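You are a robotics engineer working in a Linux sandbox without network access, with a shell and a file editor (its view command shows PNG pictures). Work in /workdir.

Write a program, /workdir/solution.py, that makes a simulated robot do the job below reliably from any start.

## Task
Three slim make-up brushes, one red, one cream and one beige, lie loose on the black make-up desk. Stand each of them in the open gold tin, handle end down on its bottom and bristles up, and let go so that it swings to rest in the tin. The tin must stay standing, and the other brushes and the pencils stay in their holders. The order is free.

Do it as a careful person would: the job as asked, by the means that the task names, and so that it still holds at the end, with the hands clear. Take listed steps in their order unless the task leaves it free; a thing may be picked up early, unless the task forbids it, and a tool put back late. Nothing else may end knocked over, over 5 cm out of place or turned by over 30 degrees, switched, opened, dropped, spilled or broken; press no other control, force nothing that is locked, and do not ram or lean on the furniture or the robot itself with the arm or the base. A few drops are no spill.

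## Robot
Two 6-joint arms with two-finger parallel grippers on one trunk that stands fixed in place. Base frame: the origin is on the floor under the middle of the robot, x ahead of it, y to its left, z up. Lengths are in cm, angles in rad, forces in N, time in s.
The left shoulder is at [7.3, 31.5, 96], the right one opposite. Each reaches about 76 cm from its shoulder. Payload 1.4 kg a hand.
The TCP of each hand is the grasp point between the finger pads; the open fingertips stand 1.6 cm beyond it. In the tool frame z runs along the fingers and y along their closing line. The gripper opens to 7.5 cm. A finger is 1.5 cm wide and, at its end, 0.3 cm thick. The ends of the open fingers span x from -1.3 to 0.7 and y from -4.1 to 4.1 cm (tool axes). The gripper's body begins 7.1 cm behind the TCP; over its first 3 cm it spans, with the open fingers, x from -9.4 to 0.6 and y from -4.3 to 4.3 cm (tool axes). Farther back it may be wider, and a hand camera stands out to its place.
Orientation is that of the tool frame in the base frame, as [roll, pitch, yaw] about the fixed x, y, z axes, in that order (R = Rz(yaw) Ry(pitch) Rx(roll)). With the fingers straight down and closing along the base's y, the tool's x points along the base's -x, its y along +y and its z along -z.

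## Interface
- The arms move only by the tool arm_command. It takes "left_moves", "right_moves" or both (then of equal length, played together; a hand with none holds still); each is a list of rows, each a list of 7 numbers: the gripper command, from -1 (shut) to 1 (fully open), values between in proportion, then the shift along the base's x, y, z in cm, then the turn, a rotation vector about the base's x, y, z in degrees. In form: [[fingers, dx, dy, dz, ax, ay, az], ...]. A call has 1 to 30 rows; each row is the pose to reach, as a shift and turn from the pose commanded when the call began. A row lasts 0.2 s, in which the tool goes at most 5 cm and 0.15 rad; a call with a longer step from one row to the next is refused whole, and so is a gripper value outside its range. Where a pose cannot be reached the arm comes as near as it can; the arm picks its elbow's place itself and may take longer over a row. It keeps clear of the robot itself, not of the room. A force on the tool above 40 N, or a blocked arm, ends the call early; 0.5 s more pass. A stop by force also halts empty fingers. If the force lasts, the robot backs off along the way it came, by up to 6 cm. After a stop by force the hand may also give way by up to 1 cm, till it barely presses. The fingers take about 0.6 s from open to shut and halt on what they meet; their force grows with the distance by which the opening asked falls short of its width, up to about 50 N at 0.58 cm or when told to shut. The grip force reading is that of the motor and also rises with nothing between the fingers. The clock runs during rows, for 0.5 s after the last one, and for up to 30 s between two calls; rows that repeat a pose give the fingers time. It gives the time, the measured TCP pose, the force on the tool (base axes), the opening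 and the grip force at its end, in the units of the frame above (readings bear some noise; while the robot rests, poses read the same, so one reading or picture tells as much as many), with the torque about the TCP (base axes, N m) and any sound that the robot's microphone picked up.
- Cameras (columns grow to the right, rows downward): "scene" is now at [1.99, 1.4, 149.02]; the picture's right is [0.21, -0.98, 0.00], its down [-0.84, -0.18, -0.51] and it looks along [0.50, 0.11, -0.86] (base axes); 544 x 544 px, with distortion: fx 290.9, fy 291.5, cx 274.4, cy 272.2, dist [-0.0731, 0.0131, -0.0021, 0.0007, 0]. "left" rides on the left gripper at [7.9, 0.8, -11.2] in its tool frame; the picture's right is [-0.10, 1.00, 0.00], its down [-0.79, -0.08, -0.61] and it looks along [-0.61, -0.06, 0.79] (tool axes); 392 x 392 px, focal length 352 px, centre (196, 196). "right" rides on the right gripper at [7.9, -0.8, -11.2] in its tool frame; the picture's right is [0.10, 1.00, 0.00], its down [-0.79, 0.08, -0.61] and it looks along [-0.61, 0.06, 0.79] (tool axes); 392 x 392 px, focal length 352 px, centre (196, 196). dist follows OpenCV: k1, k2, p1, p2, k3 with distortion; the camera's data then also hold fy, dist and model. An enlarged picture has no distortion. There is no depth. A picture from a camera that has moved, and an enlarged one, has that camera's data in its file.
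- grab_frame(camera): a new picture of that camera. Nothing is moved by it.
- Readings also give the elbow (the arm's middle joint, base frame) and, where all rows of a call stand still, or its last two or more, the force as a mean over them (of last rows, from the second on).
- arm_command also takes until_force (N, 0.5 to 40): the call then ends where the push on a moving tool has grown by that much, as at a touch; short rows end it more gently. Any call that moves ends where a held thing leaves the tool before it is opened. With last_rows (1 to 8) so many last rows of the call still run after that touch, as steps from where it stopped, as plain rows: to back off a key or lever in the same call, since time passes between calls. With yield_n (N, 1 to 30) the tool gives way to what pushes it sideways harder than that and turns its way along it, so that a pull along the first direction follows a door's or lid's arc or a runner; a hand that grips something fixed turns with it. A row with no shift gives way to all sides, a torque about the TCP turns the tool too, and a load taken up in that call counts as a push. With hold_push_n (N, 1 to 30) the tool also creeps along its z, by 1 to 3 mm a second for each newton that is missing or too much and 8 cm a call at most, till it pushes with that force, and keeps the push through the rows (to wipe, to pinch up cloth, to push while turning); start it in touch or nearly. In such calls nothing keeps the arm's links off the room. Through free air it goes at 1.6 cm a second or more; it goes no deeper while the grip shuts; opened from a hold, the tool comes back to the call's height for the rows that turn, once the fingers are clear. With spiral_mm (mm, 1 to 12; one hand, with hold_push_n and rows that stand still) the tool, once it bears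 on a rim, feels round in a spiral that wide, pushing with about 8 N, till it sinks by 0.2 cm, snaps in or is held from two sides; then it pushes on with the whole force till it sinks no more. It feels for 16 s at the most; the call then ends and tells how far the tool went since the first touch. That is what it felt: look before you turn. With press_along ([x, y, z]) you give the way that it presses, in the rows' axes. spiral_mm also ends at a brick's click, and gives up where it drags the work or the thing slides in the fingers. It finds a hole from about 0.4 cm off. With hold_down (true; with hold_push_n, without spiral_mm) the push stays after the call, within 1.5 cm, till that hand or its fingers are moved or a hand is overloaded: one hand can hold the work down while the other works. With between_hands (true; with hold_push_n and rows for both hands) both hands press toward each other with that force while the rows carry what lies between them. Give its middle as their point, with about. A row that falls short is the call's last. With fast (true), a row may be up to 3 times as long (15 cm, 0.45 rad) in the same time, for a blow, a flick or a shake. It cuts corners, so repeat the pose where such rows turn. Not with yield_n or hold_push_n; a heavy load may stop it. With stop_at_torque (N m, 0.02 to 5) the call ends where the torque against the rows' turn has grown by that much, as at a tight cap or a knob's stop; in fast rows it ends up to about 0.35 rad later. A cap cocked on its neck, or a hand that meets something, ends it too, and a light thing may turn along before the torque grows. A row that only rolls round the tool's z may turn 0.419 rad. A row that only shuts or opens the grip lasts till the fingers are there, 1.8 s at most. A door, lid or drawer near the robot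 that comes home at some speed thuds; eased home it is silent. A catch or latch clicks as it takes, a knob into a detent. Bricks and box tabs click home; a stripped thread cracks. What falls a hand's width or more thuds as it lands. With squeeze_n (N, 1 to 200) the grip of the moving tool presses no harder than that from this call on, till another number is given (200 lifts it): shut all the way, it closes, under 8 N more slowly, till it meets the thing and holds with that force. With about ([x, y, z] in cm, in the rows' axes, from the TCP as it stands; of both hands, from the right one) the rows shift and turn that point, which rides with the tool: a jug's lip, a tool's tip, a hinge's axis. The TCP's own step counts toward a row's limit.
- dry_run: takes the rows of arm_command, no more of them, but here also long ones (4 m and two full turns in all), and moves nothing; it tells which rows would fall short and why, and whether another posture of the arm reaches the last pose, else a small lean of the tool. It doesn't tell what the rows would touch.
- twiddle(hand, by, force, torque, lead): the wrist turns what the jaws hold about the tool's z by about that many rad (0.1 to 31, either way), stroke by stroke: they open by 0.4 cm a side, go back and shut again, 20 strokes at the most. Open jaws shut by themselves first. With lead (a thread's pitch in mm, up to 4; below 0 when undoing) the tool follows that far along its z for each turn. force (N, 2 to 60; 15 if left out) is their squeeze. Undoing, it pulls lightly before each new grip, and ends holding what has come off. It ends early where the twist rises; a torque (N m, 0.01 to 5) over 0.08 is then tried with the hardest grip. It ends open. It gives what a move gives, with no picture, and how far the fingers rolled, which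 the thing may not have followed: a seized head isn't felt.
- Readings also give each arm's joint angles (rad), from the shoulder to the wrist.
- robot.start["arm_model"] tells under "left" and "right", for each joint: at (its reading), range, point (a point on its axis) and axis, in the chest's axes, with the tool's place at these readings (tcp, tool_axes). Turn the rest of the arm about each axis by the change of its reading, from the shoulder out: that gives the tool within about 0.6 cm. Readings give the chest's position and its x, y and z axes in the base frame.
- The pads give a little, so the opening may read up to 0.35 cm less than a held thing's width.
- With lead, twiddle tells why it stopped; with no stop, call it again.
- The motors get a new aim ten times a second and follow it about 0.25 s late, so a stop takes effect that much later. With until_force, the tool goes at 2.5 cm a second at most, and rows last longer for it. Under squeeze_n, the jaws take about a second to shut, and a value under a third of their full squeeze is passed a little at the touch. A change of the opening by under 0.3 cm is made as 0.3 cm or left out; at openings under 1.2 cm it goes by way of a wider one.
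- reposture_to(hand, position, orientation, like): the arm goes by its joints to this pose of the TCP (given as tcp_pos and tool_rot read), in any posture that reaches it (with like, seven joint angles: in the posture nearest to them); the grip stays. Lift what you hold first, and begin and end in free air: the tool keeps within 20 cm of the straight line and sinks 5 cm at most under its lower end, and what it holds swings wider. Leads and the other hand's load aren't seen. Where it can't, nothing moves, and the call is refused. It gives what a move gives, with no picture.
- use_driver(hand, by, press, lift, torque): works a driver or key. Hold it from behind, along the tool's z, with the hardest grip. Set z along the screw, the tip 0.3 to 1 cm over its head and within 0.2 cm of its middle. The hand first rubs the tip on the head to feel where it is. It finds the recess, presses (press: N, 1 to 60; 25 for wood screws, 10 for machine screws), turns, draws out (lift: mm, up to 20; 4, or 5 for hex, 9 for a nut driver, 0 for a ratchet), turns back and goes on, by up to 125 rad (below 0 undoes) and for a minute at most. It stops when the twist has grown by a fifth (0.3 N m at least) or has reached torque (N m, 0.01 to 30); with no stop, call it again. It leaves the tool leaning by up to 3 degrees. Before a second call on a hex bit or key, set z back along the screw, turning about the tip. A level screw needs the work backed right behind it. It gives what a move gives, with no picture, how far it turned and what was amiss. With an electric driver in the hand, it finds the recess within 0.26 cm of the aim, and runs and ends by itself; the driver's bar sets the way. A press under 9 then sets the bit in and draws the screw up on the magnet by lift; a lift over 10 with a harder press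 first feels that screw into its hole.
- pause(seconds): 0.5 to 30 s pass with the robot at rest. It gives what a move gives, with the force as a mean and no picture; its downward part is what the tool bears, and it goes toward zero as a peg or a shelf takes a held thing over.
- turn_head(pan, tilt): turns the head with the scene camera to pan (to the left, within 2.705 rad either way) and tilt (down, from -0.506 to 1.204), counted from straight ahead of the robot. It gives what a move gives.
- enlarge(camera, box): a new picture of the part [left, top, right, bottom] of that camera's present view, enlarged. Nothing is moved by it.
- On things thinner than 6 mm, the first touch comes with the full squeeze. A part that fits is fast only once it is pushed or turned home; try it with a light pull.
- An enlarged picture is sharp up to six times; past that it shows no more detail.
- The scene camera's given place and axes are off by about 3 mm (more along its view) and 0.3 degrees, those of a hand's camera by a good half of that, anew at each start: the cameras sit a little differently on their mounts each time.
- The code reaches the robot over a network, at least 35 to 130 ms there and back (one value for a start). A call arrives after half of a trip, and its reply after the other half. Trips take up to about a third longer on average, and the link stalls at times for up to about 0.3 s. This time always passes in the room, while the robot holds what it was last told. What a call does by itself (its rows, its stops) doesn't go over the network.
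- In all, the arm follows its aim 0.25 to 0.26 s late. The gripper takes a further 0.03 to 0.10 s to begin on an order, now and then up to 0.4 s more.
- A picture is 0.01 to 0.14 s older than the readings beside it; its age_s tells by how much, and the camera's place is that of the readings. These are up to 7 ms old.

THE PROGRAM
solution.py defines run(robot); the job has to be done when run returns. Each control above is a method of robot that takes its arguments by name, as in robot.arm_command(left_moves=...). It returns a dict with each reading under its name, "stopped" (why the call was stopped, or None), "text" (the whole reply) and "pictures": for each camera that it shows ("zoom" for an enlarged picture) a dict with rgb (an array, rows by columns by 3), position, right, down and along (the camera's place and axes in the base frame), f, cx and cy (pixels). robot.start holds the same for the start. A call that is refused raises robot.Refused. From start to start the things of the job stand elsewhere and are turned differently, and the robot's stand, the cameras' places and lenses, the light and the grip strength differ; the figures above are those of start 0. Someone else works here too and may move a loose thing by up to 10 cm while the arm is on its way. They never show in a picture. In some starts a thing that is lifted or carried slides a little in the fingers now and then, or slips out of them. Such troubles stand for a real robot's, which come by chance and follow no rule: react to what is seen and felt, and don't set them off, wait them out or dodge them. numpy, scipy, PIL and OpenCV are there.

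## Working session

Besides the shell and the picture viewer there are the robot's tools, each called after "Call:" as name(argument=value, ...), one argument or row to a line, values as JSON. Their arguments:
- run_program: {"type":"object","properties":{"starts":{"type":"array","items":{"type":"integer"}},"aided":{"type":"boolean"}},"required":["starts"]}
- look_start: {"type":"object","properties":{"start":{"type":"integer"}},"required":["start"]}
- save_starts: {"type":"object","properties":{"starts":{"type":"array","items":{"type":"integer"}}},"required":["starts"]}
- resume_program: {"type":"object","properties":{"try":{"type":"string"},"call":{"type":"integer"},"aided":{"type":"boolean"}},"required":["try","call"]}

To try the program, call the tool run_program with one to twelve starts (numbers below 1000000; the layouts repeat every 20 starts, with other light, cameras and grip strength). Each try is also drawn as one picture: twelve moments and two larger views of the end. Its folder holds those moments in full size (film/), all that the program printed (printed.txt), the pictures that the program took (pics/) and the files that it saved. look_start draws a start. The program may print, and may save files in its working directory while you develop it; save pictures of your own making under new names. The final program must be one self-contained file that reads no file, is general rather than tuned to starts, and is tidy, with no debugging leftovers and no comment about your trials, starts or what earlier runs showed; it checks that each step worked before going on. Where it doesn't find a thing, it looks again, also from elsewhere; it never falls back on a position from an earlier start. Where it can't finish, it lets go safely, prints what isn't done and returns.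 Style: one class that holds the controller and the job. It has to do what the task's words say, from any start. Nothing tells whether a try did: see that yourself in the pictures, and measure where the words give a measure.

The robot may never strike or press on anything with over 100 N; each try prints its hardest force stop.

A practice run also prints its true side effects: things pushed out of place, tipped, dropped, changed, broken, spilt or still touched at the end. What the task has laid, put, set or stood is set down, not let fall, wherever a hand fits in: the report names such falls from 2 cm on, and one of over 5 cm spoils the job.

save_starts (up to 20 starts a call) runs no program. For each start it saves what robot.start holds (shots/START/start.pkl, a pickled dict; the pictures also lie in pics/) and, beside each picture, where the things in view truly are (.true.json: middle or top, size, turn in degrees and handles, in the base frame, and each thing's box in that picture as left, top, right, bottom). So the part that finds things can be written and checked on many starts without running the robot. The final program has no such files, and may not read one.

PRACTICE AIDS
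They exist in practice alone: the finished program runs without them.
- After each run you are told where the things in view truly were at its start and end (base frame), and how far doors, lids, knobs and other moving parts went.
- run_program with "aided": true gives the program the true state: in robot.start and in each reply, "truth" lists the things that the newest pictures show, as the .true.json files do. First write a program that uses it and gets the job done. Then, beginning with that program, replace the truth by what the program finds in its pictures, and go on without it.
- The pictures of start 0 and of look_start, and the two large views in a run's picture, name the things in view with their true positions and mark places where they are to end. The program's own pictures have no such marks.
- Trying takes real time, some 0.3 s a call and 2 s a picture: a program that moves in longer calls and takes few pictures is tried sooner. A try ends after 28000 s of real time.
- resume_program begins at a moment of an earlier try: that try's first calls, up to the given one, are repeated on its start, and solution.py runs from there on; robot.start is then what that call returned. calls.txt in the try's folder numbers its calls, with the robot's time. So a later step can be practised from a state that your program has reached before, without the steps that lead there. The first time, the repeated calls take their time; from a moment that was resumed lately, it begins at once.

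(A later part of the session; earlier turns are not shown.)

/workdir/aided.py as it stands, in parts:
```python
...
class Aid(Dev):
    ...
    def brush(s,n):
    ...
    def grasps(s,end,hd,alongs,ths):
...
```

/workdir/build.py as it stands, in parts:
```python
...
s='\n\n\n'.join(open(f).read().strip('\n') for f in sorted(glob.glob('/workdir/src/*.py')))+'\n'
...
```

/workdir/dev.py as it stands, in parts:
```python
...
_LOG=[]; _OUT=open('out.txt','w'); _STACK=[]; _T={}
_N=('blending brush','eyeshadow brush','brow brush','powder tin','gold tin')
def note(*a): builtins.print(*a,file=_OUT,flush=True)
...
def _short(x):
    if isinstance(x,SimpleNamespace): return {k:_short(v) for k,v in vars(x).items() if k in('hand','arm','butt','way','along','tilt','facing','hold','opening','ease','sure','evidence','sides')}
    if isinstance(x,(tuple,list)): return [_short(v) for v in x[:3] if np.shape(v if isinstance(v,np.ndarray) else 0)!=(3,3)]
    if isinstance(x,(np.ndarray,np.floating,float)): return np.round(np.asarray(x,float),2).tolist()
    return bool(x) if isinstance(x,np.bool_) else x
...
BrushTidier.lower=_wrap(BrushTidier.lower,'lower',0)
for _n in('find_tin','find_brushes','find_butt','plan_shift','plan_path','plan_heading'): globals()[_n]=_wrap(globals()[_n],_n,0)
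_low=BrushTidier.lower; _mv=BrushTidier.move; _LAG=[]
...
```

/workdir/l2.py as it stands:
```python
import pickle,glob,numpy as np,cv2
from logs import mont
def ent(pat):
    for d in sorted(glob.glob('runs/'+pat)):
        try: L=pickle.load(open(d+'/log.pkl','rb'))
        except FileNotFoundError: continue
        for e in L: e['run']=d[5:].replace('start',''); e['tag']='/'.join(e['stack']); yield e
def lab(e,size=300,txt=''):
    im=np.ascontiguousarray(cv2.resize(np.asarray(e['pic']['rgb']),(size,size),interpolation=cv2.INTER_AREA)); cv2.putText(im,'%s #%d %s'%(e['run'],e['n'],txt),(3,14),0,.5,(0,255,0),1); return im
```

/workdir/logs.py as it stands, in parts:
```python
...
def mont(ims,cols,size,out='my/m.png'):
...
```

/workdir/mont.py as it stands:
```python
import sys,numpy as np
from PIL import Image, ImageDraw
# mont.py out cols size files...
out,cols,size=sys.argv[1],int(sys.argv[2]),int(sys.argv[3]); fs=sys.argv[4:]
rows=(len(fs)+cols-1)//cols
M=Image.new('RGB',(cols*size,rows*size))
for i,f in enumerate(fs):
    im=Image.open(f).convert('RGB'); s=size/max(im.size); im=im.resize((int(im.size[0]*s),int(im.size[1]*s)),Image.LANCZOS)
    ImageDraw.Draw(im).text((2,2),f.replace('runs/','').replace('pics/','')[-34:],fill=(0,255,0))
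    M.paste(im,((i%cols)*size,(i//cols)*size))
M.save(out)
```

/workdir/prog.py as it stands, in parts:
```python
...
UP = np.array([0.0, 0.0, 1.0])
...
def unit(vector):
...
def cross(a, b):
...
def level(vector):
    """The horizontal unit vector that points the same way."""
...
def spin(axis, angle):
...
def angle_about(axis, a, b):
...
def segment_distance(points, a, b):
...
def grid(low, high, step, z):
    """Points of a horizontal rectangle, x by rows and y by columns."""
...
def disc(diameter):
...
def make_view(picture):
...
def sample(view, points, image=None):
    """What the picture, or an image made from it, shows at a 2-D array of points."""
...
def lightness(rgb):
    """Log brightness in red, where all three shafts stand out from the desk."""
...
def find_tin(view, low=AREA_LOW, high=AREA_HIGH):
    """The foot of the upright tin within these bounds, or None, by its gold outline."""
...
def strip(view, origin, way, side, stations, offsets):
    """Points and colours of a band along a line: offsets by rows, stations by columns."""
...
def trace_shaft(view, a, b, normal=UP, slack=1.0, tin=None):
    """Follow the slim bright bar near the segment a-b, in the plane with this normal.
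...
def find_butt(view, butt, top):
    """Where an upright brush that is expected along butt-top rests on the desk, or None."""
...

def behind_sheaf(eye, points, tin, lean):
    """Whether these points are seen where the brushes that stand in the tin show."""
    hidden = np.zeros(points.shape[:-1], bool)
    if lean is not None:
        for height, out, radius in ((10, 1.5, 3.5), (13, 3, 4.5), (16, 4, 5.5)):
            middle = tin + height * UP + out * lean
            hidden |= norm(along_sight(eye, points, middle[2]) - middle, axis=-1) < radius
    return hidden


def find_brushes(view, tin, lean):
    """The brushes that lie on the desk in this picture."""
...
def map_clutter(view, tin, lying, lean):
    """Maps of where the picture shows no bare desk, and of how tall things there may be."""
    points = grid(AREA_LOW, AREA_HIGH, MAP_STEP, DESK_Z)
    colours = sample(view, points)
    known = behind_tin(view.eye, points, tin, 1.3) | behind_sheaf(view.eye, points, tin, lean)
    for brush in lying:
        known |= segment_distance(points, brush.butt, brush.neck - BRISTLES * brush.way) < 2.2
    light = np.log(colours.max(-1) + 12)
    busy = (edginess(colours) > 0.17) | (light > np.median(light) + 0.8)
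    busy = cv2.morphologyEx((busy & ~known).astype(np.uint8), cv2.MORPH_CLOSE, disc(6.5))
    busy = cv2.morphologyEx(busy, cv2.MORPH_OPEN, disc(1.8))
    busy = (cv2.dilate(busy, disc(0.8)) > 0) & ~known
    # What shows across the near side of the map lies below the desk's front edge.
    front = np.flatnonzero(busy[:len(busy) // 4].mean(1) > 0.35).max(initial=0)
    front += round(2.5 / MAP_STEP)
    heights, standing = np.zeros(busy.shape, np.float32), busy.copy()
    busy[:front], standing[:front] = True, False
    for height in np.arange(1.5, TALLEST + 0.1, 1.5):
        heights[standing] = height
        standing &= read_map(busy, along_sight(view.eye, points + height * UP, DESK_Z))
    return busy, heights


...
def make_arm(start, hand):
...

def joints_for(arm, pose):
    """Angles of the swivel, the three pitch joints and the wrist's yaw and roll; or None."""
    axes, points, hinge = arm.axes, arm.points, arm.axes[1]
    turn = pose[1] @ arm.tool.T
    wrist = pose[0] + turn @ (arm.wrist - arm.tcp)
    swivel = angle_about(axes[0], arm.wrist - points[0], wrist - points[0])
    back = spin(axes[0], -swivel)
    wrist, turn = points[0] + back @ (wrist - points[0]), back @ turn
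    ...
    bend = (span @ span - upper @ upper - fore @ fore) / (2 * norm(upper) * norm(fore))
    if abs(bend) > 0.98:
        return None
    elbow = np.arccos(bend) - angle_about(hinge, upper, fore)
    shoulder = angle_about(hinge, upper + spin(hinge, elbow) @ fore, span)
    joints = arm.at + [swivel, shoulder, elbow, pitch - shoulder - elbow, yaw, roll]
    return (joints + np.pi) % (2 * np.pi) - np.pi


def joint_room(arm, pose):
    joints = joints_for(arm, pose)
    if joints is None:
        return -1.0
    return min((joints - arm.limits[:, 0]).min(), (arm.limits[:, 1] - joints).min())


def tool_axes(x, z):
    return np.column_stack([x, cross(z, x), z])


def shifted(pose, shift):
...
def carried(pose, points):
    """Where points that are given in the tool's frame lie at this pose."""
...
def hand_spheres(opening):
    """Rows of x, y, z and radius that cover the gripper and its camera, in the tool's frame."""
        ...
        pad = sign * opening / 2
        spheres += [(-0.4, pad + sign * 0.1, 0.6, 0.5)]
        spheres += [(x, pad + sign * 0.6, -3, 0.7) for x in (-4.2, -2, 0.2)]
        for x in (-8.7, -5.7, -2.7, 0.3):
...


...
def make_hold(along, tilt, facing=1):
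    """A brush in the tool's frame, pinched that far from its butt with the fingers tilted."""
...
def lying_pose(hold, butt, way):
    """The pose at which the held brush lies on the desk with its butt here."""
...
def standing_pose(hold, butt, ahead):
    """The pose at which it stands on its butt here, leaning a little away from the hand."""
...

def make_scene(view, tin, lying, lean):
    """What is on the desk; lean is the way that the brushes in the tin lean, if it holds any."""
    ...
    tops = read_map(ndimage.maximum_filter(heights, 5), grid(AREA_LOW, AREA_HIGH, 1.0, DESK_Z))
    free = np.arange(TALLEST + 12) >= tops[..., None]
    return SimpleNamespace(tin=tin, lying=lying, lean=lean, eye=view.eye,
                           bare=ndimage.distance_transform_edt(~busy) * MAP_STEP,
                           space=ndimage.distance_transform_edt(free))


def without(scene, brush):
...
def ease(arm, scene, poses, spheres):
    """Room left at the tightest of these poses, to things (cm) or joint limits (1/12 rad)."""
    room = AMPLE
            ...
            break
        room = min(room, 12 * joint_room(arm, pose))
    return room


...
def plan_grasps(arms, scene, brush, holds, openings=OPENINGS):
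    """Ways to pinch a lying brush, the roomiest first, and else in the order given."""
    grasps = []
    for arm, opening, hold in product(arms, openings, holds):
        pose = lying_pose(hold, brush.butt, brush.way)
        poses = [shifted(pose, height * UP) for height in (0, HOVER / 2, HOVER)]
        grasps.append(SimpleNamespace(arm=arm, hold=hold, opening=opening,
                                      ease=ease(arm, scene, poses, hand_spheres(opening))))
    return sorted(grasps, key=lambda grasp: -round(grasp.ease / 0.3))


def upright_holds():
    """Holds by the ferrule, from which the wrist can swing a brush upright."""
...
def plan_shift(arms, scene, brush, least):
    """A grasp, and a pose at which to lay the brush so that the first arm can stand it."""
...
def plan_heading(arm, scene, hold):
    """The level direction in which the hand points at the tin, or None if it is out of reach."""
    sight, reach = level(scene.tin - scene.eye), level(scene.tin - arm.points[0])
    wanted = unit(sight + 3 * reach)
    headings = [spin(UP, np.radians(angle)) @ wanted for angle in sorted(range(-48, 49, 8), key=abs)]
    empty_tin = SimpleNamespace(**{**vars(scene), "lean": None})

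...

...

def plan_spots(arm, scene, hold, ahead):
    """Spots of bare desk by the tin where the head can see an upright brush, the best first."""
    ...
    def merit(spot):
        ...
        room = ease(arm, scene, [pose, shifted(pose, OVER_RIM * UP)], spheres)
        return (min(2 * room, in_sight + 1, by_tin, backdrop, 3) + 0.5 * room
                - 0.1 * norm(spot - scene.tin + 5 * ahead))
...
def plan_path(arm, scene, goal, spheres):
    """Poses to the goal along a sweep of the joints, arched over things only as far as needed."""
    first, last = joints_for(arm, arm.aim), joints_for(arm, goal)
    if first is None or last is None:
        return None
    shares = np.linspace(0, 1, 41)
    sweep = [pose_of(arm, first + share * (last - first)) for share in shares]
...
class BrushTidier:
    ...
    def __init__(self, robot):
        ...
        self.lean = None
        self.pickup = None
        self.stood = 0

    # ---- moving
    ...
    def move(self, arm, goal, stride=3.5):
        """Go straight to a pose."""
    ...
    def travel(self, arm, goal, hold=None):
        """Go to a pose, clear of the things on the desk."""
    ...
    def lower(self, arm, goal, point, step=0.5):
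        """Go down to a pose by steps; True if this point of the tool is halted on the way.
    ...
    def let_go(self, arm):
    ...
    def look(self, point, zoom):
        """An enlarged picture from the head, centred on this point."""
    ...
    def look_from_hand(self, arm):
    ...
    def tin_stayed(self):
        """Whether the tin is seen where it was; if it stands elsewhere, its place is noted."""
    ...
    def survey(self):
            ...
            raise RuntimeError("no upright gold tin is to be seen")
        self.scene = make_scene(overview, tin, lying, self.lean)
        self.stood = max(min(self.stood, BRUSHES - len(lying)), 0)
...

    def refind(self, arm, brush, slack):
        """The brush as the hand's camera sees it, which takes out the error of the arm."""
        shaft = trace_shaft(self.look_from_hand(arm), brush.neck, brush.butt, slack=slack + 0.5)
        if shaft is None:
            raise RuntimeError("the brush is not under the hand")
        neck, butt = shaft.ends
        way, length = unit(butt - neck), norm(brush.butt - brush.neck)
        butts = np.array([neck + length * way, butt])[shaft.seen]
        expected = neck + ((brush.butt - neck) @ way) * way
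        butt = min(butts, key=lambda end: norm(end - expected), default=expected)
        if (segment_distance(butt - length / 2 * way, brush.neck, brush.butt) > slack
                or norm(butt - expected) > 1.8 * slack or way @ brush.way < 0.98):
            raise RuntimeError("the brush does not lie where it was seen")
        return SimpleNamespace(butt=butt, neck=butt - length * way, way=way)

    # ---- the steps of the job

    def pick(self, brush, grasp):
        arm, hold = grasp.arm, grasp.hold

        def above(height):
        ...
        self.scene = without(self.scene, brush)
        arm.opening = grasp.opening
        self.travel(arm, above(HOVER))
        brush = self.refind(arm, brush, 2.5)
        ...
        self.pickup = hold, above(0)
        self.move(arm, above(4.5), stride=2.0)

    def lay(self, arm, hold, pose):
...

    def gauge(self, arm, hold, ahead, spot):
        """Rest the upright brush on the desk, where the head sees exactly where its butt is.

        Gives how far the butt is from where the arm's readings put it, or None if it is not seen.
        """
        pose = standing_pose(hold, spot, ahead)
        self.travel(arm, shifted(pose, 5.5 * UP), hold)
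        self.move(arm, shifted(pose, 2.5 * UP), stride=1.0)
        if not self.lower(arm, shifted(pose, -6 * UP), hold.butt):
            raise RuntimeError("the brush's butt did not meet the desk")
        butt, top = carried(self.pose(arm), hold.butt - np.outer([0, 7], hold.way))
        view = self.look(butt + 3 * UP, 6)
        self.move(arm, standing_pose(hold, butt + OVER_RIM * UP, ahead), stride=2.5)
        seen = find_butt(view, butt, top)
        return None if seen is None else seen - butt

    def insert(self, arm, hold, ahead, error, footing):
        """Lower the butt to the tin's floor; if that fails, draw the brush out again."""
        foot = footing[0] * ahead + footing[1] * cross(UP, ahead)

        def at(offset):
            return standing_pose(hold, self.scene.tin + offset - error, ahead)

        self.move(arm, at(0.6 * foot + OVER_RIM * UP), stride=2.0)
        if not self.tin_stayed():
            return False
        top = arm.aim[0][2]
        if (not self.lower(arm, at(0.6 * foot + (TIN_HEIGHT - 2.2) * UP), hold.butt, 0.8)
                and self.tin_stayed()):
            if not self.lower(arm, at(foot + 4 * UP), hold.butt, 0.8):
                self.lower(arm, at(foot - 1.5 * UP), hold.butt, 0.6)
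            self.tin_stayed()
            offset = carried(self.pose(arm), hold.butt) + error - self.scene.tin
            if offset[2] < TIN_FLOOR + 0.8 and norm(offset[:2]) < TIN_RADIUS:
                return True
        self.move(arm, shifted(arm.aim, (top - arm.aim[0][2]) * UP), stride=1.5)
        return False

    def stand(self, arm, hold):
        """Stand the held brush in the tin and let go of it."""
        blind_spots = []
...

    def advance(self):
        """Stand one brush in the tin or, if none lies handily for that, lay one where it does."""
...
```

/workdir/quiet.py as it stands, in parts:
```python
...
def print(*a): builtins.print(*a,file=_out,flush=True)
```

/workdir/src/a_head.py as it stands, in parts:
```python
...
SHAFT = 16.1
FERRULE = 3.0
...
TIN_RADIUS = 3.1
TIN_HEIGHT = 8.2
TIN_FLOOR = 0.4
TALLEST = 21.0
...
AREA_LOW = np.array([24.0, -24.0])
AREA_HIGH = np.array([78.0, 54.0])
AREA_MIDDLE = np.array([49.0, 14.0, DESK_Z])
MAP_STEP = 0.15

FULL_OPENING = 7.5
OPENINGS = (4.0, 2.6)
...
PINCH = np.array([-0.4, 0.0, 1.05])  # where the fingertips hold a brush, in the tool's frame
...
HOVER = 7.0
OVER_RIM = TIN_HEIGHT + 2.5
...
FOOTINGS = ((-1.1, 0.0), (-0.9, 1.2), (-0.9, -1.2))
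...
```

View /workdir/my/m.png

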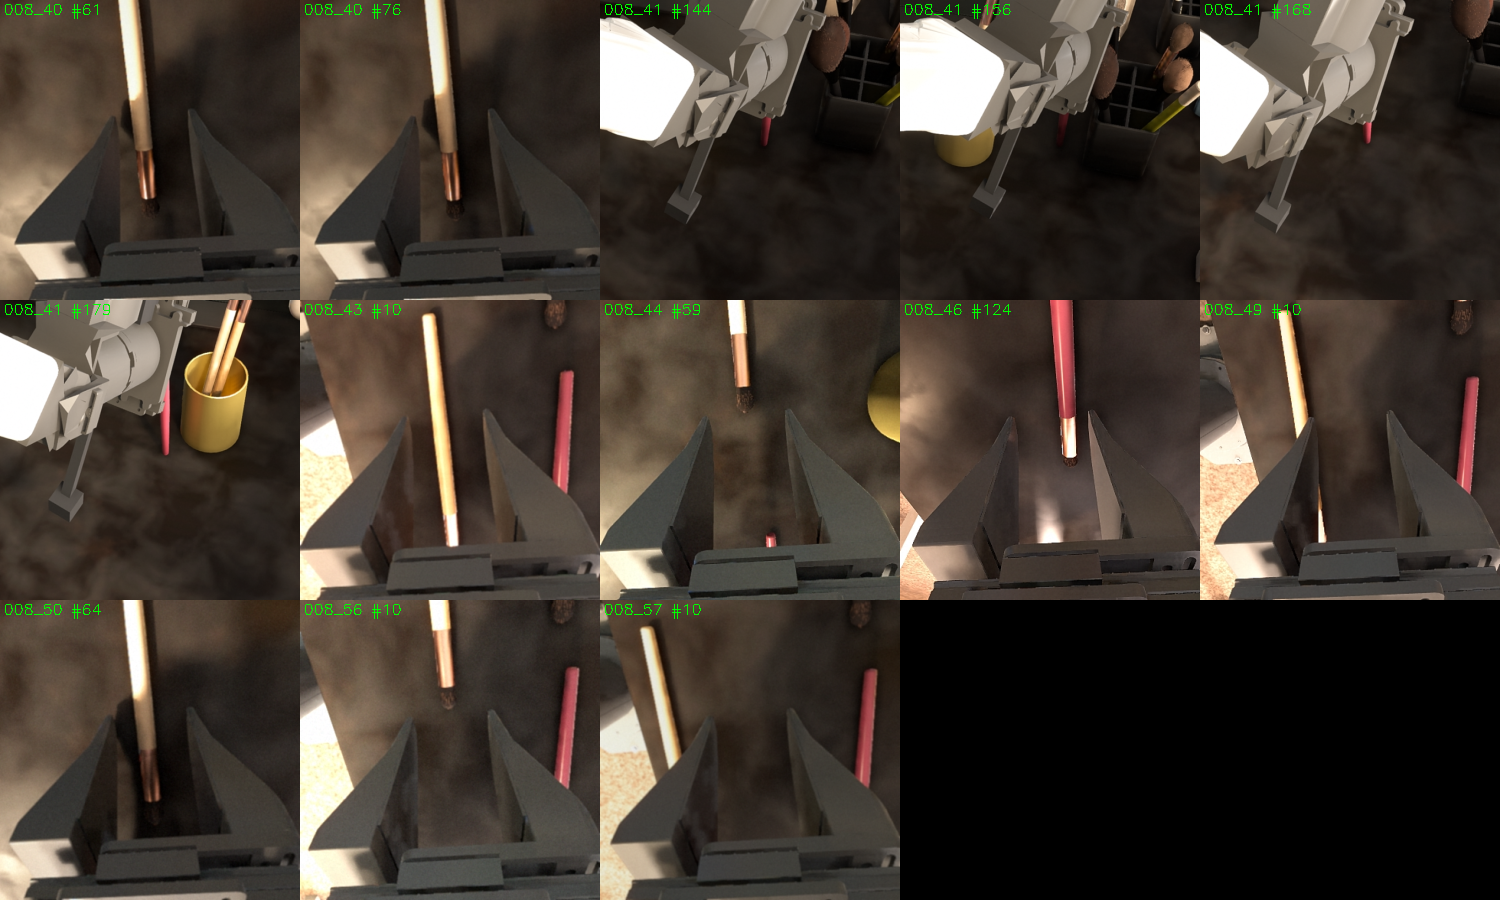

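```bash
cd /workdir && cat > /tmp/e.py <<'E'
import sys; sys.path.insert(0,'.')
from l2 import *
from prog import *
st=pickle.load(open('shots/0/start.pkl','rb')); A=make_arm(st,'left'); h=A.axes[1]
straight=A.at[2]-angle_about(h,A.points[2]-A.points[1],A.points[3]-A.points[2]); print('straight at',straight,A.limits[2])
X=[]
for e in ent('00[78]*'):
    n=e['now']; q=np.array(n['left_joint angles'])[[0,1,3,4,5,6]]
    if 'refind' in e['tag']:
        X.append([q[2]-straight,norm(n['left_contact_force'])])
        if e['run'] in('008_46','008_50') and e['n']>118: print(e['run'],e['n'],q,q[2]-straight,n['left_contact_force'])
X=np.array(X)
for lo in np.arange(0,1.6,.15):
    m=(X[:,0]>=lo)&(X[:,0]<lo+.15)
    if m.any(): print('%.2f'%lo,m.sum(),X[m,1].max().round(1))
E
python /tmp/e.py; python mont.py my/m.png 2 600 runs/008_start46/film/10_*.png runs/008_start46/pics/122_left.png
```

```text
straight at 0.24069082189088098 [0.03 3.05]
008_46 122 [ 0.65  1.1   0.74  1.19  1.44 -0.9 ] 0.499309178109119 [-8.4, 5.4, 0.0]
008_46 124 [ 0.7   1.29  0.52  1.19  1.44 -0.85] 0.27430917810911903 [-8.5, 8.5, 0.5]
008_50 119 [ 0.65  1.08  0.78  1.27  1.57 -0.91] 0.537309178109119 [-11.7, 9.9, -1.2]
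008_50 121 [ 0.68  1.3   0.55  1.3   1.57 -0.93] 0.30430917810911906 [-10.5, 9.2, 0.4]
008_50 127 [ 0.68  1.39  0.46  1.27  1.58 -0.93] 0.22230917810911904 [5.5, -4.0, 4.0]
0.15 2 12.0
0.30 5 14.8
0.45 13 15.8
0.60 50 13.9
0.75 41 12.3
0.90 39 10.9
1.05 33 8.9
1.20 8 6.4
1.35 19 10.2
1.50 3 5.7Traceback (most recent call last):
  File "/workdir/mont.py", line 8, in <module>
    im=Image.open(f).convert('RGB'); s=size/max(im.size); im=im.resize((int(im.size[0]*s),int(im.size[1]*s)),Image.LANCZOS)
       ~~~~~~~~~~^^^
    fp = builtins.open(filename, "rb")
FileNotFoundError: [Errno 2] No such file or directory: 'runs/008_start46/pics/122_left.png'
```

View /workdir/my/m.png

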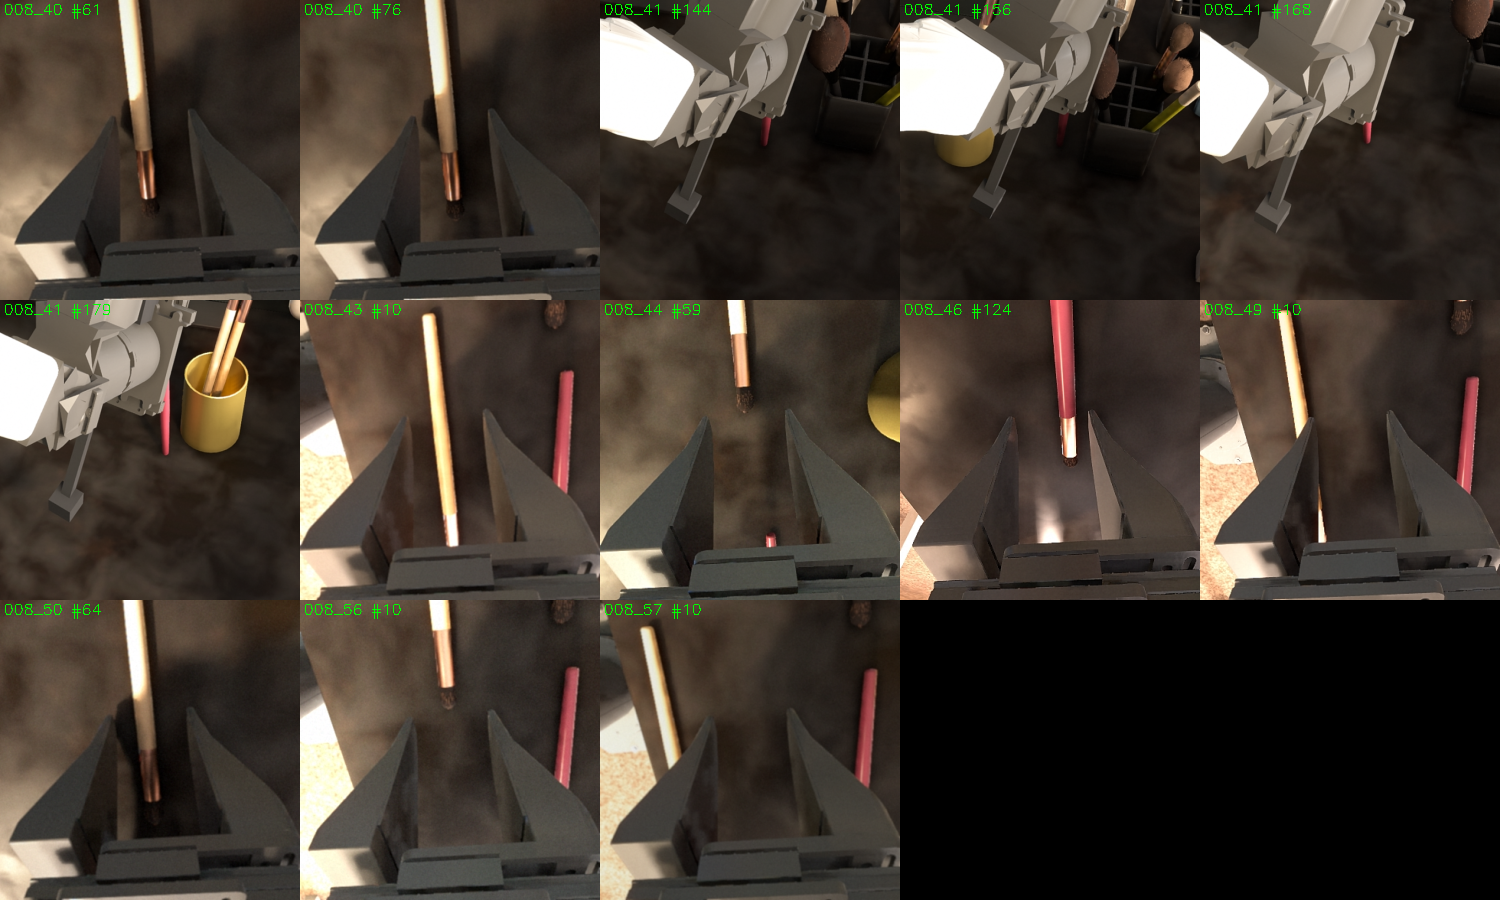

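```bash
cd /workdir && cat > /tmp/g.py <<'E'
import sys; sys.path.insert(0,'.')
from l2 import *
from prog import *
N=['eyeshadow brush','blending brush','brow brush']; line=''; last=None
for e in ent(sys.argv[1]):
    if not e['tag'].startswith('stand'): continue
    n=e['now']; p=np.array(n['left_tcp_pos']); R=Rotation.from_euler('xyz',n['left_tool_rot']).as_matrix(); f=level(R[:,2]); s=cross(UP,f)
    if e['tag'].endswith('gauge'):
        nm=min(N,key=lambda k:norm(e['T'][k]['centre']-p+4*UP)+99*(e['T'][k]['n']!=e['n']))
        if e['run']!=last: line+='\n'+e['run']; last=e['run']
        er=np.subtract(e['res'],e['args'][0]) if e.get('res') else np.zeros(3)*np.nan
        line+=' | %s f%+.1f s%+.1f z%+.1f t'%(nm[:3],er@f,er@s,er[2])
    t=e['T'][nm]; line+=' %d'%t['tilt'] if t['n']==e['n'] else ' ?'
print(line)
E
python /tmp/g.py '00[78]*'; for s in 41 49 52 57; do grep -h 'LAGS \(gauge\|insert True\)' runs/008_start$s/out.txt | head -3 | cut -c6-; done; grep -h 'LAGS.*False' runs/00[8]*/out.txt | tr -d '[]' | awk '{for(i=5;i<=NF;i++) printf "%.1f\n",$i}' | sort -n | uniq -c | tr '\n' ';' | tr -s ' '
```

```text
007_22 | eye f+0.3 s-0.5 z-0.8 t 12 15 14 13 | ble f+0.3 s-0.5 z-0.3 t 12 14 14 13 | bro f+0.2 s-0.4 z-0.4 t 12 15 14 14
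007_25 | eye f+0.1 s+0.2 z-0.2 t 10 12 11 11 | ble f+0.0 s+0.3 z-0.2 t 9 11 11 11 | bro f-0.5 s+0.3 z+0.0 t 12 14 14 14
007_33 | eye f-0.2 s+0.2 z-0.8 t 8 11 9 8 | ble f-0.3 s+0.5 z-0.8 t 9 10 10 9 | bro f+0.0 s+0.3 z-0.7 t 7 9 8 8
008_40 | eye f+0.6 s+0.7 z-2.5 t 10 11 11 11
008_41 | eye f-0.1 s+0.0 z-0.3 t 10 11 11 11 | ble f-0.5 s+0.0 z-0.3 t 11 12 13 12 | bro f+nan s+nan z+nan t 10 8 | bro f+nan s+nan z+nan t 10 8 | bro f+nan s+nan z+nan t 10 7 | bro f+3.4 s-0.2 z-0.7 t 4 | bro f-0.1 s-0.0 z-0.5 t 11 11 11 11
008_43 | eye f-0.9 s-0.1 z-0.4 t 9 11 11 11 | ble f-0.8 s-0.1 z-0.4 t 9 11 11 11 | bro f-0.8 s-0.0 z-0.3 t 10 11 12 11
008_44 | eye f+0.1 s-0.1 z+0.3 t 6 9 7 7 | ble f-0.1 s+0.1 z+0.5 t 6 9 9 8 | bro f-0.1 s+0.1 z+0.4 t 6 9 9 8
008_46 | eye f+0.3 s+0.3 z-2.3 t 9 10 10 10 | ble f-0.3 s+0.1 z-2.3 t 12 13 13 12
008_47 | eye f-1.0 s-0.4 z+0.3 t 10 12 11 10 | ble f-1.0 s-0.2 z+0.6 t 9 11 12 11 | bro f-1.3 s-0.2 z+0.6 t 10 13 13 12
008_48 | eye f-0.4 s-0.7 z+0.1 t 10 12 12 11 | ble f-0.1 s-0.7 z+0.2 t 9 10 10 10 | bro f-0.0 s-0.7 z+0.2 t 9 11 10 10
008_49 | ble f-0.9 s+0.7 z-0.4 t 9 10 10 9 | eye f+1.5 s+0.6 z-0.7 t 1 1 1 2 | bro f-0.8 s+0.7 z-0.5 t 9 10 10 9
008_50 | eye f-0.5 s-0.5 z-1.8 t 9 12 11 10 | ble f-0.7 s-0.3 z-1.5 t 10 13 12 12
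008_52 | eye f-0.3 s+0.1 z+1.2 t 7 10 8 8 | ble f-0.4 s+0.9 z+1.3 t 9 10 10 9 | bro f-0.1 s+0.9 z+1.3 t 7 9 9 8
008_56 | eye f-0.8 s-1.6 z+1.0 t 9 10 10 9 | ble f-0.9 s-1.7 z+1.0 t 9 10 10 9 | bro f-0.3 s-1.7 z+0.8 t 8 8 8 7
008_57 | eye f-0.2 s-1.1 z+0.5 t 9 11 11 10 | ble f+0.5 s-1.0 z+0.3 t 6 7 7 7
gauge True [0.55 0.65 0.49 0.59 0.61 0.52 0.81 1.28]
insert True [0.67 0.77 0.84 0.85 0.67 0.79 0.82 0.83 1.35]
gauge True [0.75 0.71 0.68 0.72 0.52 0.61 0.87 1.32]
gauge True [0.64 0.74 0.62 0.78 0.77 0.59 0.96 1.42]
insert True [0.77 0.71 0.81 0.71 0.79 0.64 0.74 0.85 1.22]
gauge True [0.78 0.66 0.75 0.75 0.65 0.79 1.23]
gauge True [0.46 0.55 0.54 0.55 0.53 0.54 0.51 0.57 0.54 0.8  1.25]
insert True [0.58 0.63 0.6  0.62 0.57 0.62 0.62 0.68 1.21]
gauge True [0.39 0.39 0.4  0.39 0.39 0.4  0.42 0.46 0.38 0.83 1.24]
gauge True [0.42 0.42 0.44 0.41 0.51 0.42 0.45 0.6  1.04 1.45]
insert True [0.59 0.63 0.54 0.63 0.51 0.54 0.53 0.79 1.32]
gauge True [0.36 0.43 0.42 0.47 0.43 0.41 0.4  0.71 1.16]
 2 -0.1; 2 0.1; 1 0.3; 1 0.4; 27 0.5; 110 0.6; 72 0.7; 38 0.8; 21 0.9; 5 1.0;
```

```bash
cd /workdir && cat > ed.py <<'E'
def rep(f,*pairs):
    p='/workdir/src/'+f if '_' in f[:2] else '/workdir/'+f; s=open(p).read()
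    for a,b in zip(pairs[::2],pairs[1::2]):
        assert s.count(a)==1,(f,s.count(a),a); s=s.replace(a,b)
    open(p,'w').write(s)
def swap(f,start,end,new):
    p='/workdir/src/'+f; s=open(p).read(); i=s.index(start); j=s.index(end,i+1) if end else len(s)
    open(p,'w').write(s[:i]+new+s[j:])
E
python - <<'E'
from ed import *
rep('d_arm.py','''def joints_for(arm, pose):
    """Angles of the swivel, the three pitch joints and the wrist's yaw and roll; or None."""''',
'''def joints_for(arm, pose):
    """Joint angles for a pose, and how much farther the arm could stretch from there."""''',
'''    if abs(bend) > 0.98:
        return None
    elbow = np.arccos(bend) -''','''    elbow = np.arccos(np.clip(bend, -1, 1)) -''',
"(2 * np.pi) - np.pi\n","(2 * np.pi) - np.pi, norm(upper) + norm(fore) - norm(span)\n",
"        spheres += [(-0.4, pad + sign * 0.1, 0.6, 0.5)]\n","        spheres += [(-0.4, pad + sign * 0.1, 0.6, 0.5), (-1.4, sign * 1.9, -8.6, 2.0)]\n")
swap('d_arm.py','def joint_room','def tool_axes','''def joint_room(arm, pose):
    """About how many cm the hand has left before a joint's limit or a stretched elbow."""
    joints, spare = joints_for(arm, pose)
    to_limit = min((joints - arm.limits[:, 0]).min(), (arm.limits[:, 1] - joints).min())
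    return min(12 * to_limit, 0.7 * spare)


''')
rep('e_plan.py',"to things (cm) or joint limits (1/12 rad).","to things on the desk or to the arm's limits.",
"12 * joint_room","joint_room",
'''    first, last = joints_for(arm, arm.aim), joints_for(arm, goal)
    if first is None or last is None:
        return None
''','''    first, last = joints_for(arm, arm.aim)[0], joints_for(arm, goal)[0]
''',
'''    sight, reach = level(scene.tin - scene.eye), level(scene.tin - arm.points[0])
    wanted = unit(sight + 3 * reach)
    headings = [spin(UP, np.radians(angle)) @ wanted for''','''    reach = level(scene.tin - arm.points[0])
    headings = [spin(UP, np.radians(angle)) @ reach for''',
"    free = np.arange(TALLEST + 12) >= tops[..., None]\n",
'''    free = np.arange(TALLEST + 12) >= tops[..., None]
    # Tall things, such as brushes in a holder, may lean out over their footprint.
    free[..., 11:] = ndimage.minimum_filter(free[..., 11:], (5, 5, 1))
''',
"in_sight + 1, by_tin","2 * in_sight + 1, by_tin",
'''        pose = lying_pose(hold, brush.butt, brush.way)
        poses = [shifted(pose, height * UP) for height in (0, HOVER / 2, HOVER)]
        grasps.append(SimpleNamespace(arm=arm, hold=hold, opening=opening,
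                                      ease=ease(arm, scene, poses, hand_spheres(opening))))
''','''        pose = lying_pose(hold, brush.butt, brush.way)
        poses = [shifted(pose, height * UP) for height in (0, HOVER / 2, HOVER)]
        misses = sum(miss.arm is arm and norm(miss.pose[0] - pose[0]) < 2.5
                     and norm(miss.pose[1] - pose[1]) < 0.3 for miss in scene.misses)
        room = ease(arm, scene, poses, hand_spheres(opening))
        grasps.append(SimpleNamespace(arm=arm, hold=hold, opening=opening, pose=pose,
                                      ease=room * 0.65 ** misses))
''',
'"""Ways to pinch a lying brush, the roomiest first, and else in the order given."""','"""Ways to pinch a lying brush, the roomiest first; ways that have missed it rank lower."""',
"def make_scene(view, tin, lying, lean):","def make_scene(view, tin, lying, lean, misses):",
"lean=lean, eye=view.eye,","lean=lean, misses=misses, eye=view.eye,")
rep('c_vision.py','''    busy = (cv2.dilate(busy, disc(0.8)) > 0) & ~known
''','''    # The black side of a holder shows only as a dim patch next to what it holds.
    dim = cv2.GaussianBlur(light, (0, 0), 3) < np.median(light) - 0.35
    busy |= cv2.dilate(busy, disc(10)) & dim
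    busy = (cv2.dilate(busy, disc(0.8)) > 0) & ~known
''',
'def behind_sheaf(','''def grip_profile(view, pose, hold):
    """Changes of brightness along the part of a held brush that lies between the fingers."""
    _, colours = strip(view, carried(pose, PINCH), -pose[1] @ hold.way, pose[1][:, 1],
                       np.arange(0, SHAFT + 1.4 - hold.along, PROFILE_STEP),
                       np.linspace(-0.25, 0.25, 9))
    return ndimage.gaussian_filter1d(lightness(colours.mean(0)), 3, order=1, mode="nearest")


def profile_shift(before, after):
    """How far the brush has moved along the hand's picture between two such profiles."""
    return (np.correlate(after, before, "full").argmax() - len(before) + 1) * PROFILE_STEP


def behind_sheaf(''')
rep('a_head.py',"MAP_STEP = 0.15\n","MAP_STEP = 0.15\nPROFILE_STEP = 0.025\n")
swap('f_job.py','    def refind','    # ---- the steps','''    def refind(self, arm, brush, slack):
        """The brush as the hand's camera sees it, which takes out the error of the arm."""
        shaft = trace_shaft(self.look_from_hand(arm), brush.neck, brush.butt, slack=slack + 0.5)
        if shaft is None:
            raise RuntimeError("the brush is not under the hand")
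        neck, butt = shaft.ends
        way, length = unit(butt - neck), norm(brush.butt - brush.neck)
        lengthwise = min(np.array([neck - brush.neck, butt - brush.butt])[shaft.seen] @ way,
                         key=abs, default=0.0)
        butt = neck + ((brush.butt - neck) @ way + np.clip(lengthwise, -slack, slack)) * way
        if (segment_distance(butt - length / 2 * way, brush.neck, brush.butt) > slack
                or abs(lengthwise) > FERRULE + 0.8 * slack or way @ brush.way < 0.98):
            raise RuntimeError("the brush does not lie where it was seen")
        return SimpleNamespace(butt=butt, neck=butt - length * way, way=way)

    def look_at_grip(self, arm, hold):
        return grip_profile(self.look_from_hand(arm), self.pose(arm), hold)

''')
rep('f_job.py',"        self.pickup = None\n","        self.pickup = None\n        self.misses = []\n",
"make_scene(overview, tin, lying, self.lean)","make_scene(overview, tin, lying, self.lean, self.misses)",
"        arm.opening = grasp.opening\n","        self.misses.append(grasp)\n        arm.opening = grasp.opening\n",
"        self.move(arm, above(4.5), stride=2.0)\n","        self.move(arm, above(4.5), stride=1.5)\n        self.misses.pop()\n")
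swap('f_job.py','    def gauge','    def advance','''    def gauge(self, arm, hold, ahead, spot):
        """Rest the upright brush on the desk, where the head sees exactly where its butt is.

        Gives how far the butt is from where the arm's readings put it (None if it is not seen),
        and how the brush sits between the fingers meanwhile.
        """
        pose = standing_pose(hold, spot, ahead)
        self.travel(arm, shifted(pose, 6 * UP), hold)
        self.move(arm, shifted(pose, 3 * UP), stride=1.0)
        if not self.lower(arm, shifted(pose, -5 * UP), hold.butt):
            raise RuntimeError("the brush's butt did not meet the desk")
        butt, top = carried(self.pose(arm), hold.butt - np.outer([0, 7], hold.way))
        view, grip = self.look(butt + 3 * UP, 6), self.look_at_grip(arm, hold)
        self.move(arm, standing_pose(hold, butt + OVER_RIM * UP, ahead), stride=2.5)
        seen = find_butt(view, butt, top)
        return None if seen is None else seen - butt, grip

    def insert(self, arm, hold, ahead, error, grip, footing):
        """Lower the butt to the tin's floor; if that fails, draw the brush out again."""
        foot = footing[0] * ahead + footing[1] * cross(UP, ahead)

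        def at(offset):
            return standing_pose(hold, self.scene.tin + offset - error, ahead)

        def on_course():
            slide = profile_shift(grip, self.look_at_grip(arm, hold))
            return self.tin_stayed() and abs(slide) < 0.16

        self.move(arm, at(0.4 * foot + OVER_RIM * UP), stride=2.0)
        if not on_course():
            return False
        top = arm.aim[0][2]
        if (not self.lower(arm, at(0.4 * foot + (TIN_HEIGHT - 2.2) * UP), hold.butt, 0.8)
                and on_course()):
            if not self.lower(arm, at(foot + 4 * UP), hold.butt, 0.8):
                self.lower(arm, at(foot - 1.5 * UP), hold.butt, 0.6)
            self.tin_stayed()
            offset = carried(self.pose(arm), hold.butt) + error - self.scene.tin
            if offset[2] < TIN_FLOOR + 0.8 and norm(offset[:2]) < TIN_RADIUS:
                return True
        self.move(arm, shifted(arm.aim, (top - arm.aim[0][2]) * UP), stride=1.5)
        return False

    def stand(self, arm, hold):
        """Stand the held brush in the tin and let go of it."""
        blind_spots, insertions = [], 0
        for _ in range(6):
            ahead = plan_heading(arm, self.scene, hold)
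            if ahead is None:
                raise RuntimeError("the tin is out of reach")
            spot = next(spot for spot in plan_spots(arm, self.scene, hold, ahead)
                        if all(norm(spot - blind) > 4 for blind in blind_spots[-3:]))
            error, grip = self.gauge(arm, hold, ahead, spot)
            if error is None:
                blind_spots.append(spot)
                self.tin_stayed()
            elif norm(error) > 5.5:
                raise RuntimeError("the brush has shifted too far in the fingers")
            elif not -2.0 < error @ ahead < 1.0:
                # The brush has pivoted between the fingers and would not lean as it should.
                hold = make_hold(hold.along, hold.tilt + np.degrees(error @ ahead / hold.along))
            elif self.insert(arm, hold, ahead, error, grip,
                             FOOTINGS[(self.stood + insertions // 2) % len(FOOTINGS)]):
                self.stood += 1
                self.lean = ahead
                self.let_go(arm)
                return
            else:
                insertions += 1
        raise RuntimeError("the brush did not get down to the tin's floor")

''')
rep('dev.py',"'plan_path','plan_heading'","'plan_path','plan_heading','profile_shift'","    if isinstance(x,(np.ndarray,np.floating,float)):","    if isinstance(x,np.ndarray) and x.size>12: return '..'\n    if isinstance(x,(np.ndarray,np.floating,float)):")
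E
python build.py && cat > /tmp/p.py <<'E'
import sys,time; sys.path.insert(0,'.')
from l2 import *
from prog import *
np.set_printoptions(precision=1)
st=pickle.load(open('shots/0/start.pkl','rb')); arms=[make_arm(st,h) for h in('left','right')]; done=set(); ims=[]
for e in ent(sys.argv[1]):
    if e['tag']!='survey' or e['run'] in done: continue
    done.add(e['run']); v=make_view(e['pic']); tin=find_tin(v); B=find_brushes(v,tin,None); sc=make_scene(v,tin,B,None,[])
    busy,H=map_clutter(v,tin,B,None); im=sample(v,grid(AREA_LOW,AREA_HIGH,MAP_STEP,74))*1.3; im[busy,2]+=70; im[...,1]+=H*4; ims.append(np.clip(im,0,255).astype(np.uint8)[::-1,::-1])
    print('\n'+e['run'],tin[:2],end=' ')
    for b in sorted(B,key=lambda b:b.neck[0]):
        g=plan_grasps(arms[:1],without(sc,b),b,upright_holds())[0]; print('| %.1f'%g.ease,end=' ')
        if g.ease<1.5:
            r=plan_shift(arms,without(sc,b),b,1.5)
            if r: g,p=r; print(g.arm.hand[0],g.hold.along,g.hold.tilt,g.hold.facing,'%.1f'%g.ease,carried(p,g.hold.butt)[:2],(p[1]@g.hold.way)[:2],end='')
            else: print('NOSHIFT',end='')
        sc=without(sc,b); h=upright_holds()[0]; a=plan_heading(arms[0],sc,h); sp=plan_spots(arms[0],sc,h,a)[0]; print(' sp',(sp-tin)[:2].round().astype(int),end=' '); sc.lean=a
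mont(ims[:12],4,380)
E
python /tmp/p.py '008*'
```

```text
008_40 [66.4 13.6] | 2.3  sp [ 0 12] | 2.4  sp [ 0 12] | -2.8 l 5 -30 1 3.0 [51.1 22.4] [0.4 0.9] sp [ 0 12] 
008_41 [65.6 11.8] | 2.3  sp [ 0 12] | 2.4  sp [ 0 12] | -2.8 l 5 -30 1 3.0 [51.1 22.4] [0.4 0.9] sp [ 0 12] 
008_43 [54.2 14.2] | 2.5  sp [-2  7] | 1.4 l 7 0 -1 3.0 [48.1 28.4] [0.4 0.9] sp [-6  6] | -0.3 l 3 -10 1 3.0 [45.1 16.4] [0.4 0.9] sp [-6  6] 
008_44 [56.9 21.7] | 3.0  sp [-4  8] | 3.0  sp [-6  6] | -0.2 l 3 0 1 3.0 [48.1 19.4] [0.4 0.9] sp [-6  6] 
008_46 [53.3 13.5] | 3.0  sp [0 7] | -0.4 l 9 0 -1 3.0 [48.1 31.4] [0.4 0.9] sp [-6  6] | -0.5 l 9 -10 1 2.1 [45.1 19.4] [0.4 0.9] sp [-6  6] 
008_47 [57.6 19.3] | 3.0  sp [-6  6] | 3.0  sp [-6  6] | -1.0 l 3 -10 1 3.0 [48.1 19.4] [0.4 0.9] sp [-6  6] 
008_48 [56.1 13.1] | 3.0  sp [-2  9] | 2.3  sp [-6  6] | -0.7 l 7 -10 1 3.0 [48.1 19.4] [0.4 0.9] sp [-6  6] 
008_49 [64.5 15.6] | 2.9  sp [-6 10] | 3.0  sp [-6 10] | -0.3 l 3 -20 1 3.0 [51.1 22.4] [0.4 0.9] sp [-6 10] 
008_50 [55.7 28.7] | 3.0  sp [-6  3] | 3.0  sp [-12   3] | -0.5 l 3 0 1 3.0 [50.7 14.7] [0.7 0.7] sp [-12   3] 
008_52 [56.1 15.7] | 3.0  sp [-2  9] | 2.3  sp [-6  6] | -0.4 l 3 0 1 3.0 [48.1 19.4] [0.4 0.9] sp [-6  6] 
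008_56 [60.7 18.6] | 2.4  sp [-6  6] | 3.0  sp [-10   6] | -0.7 l 3 -10 1 2.9 [45.1 16.4] [0.4 0.9] sp [-10   6] 
008_57 [53.5  7.4] | 2.3  sp [0 7] | -0.4 l 3 20 1 3.0 [48.1 28.4] [0.4 0.9] sp [-4  8] | -0.3 NOSHIFT sp [-4  8] 
```

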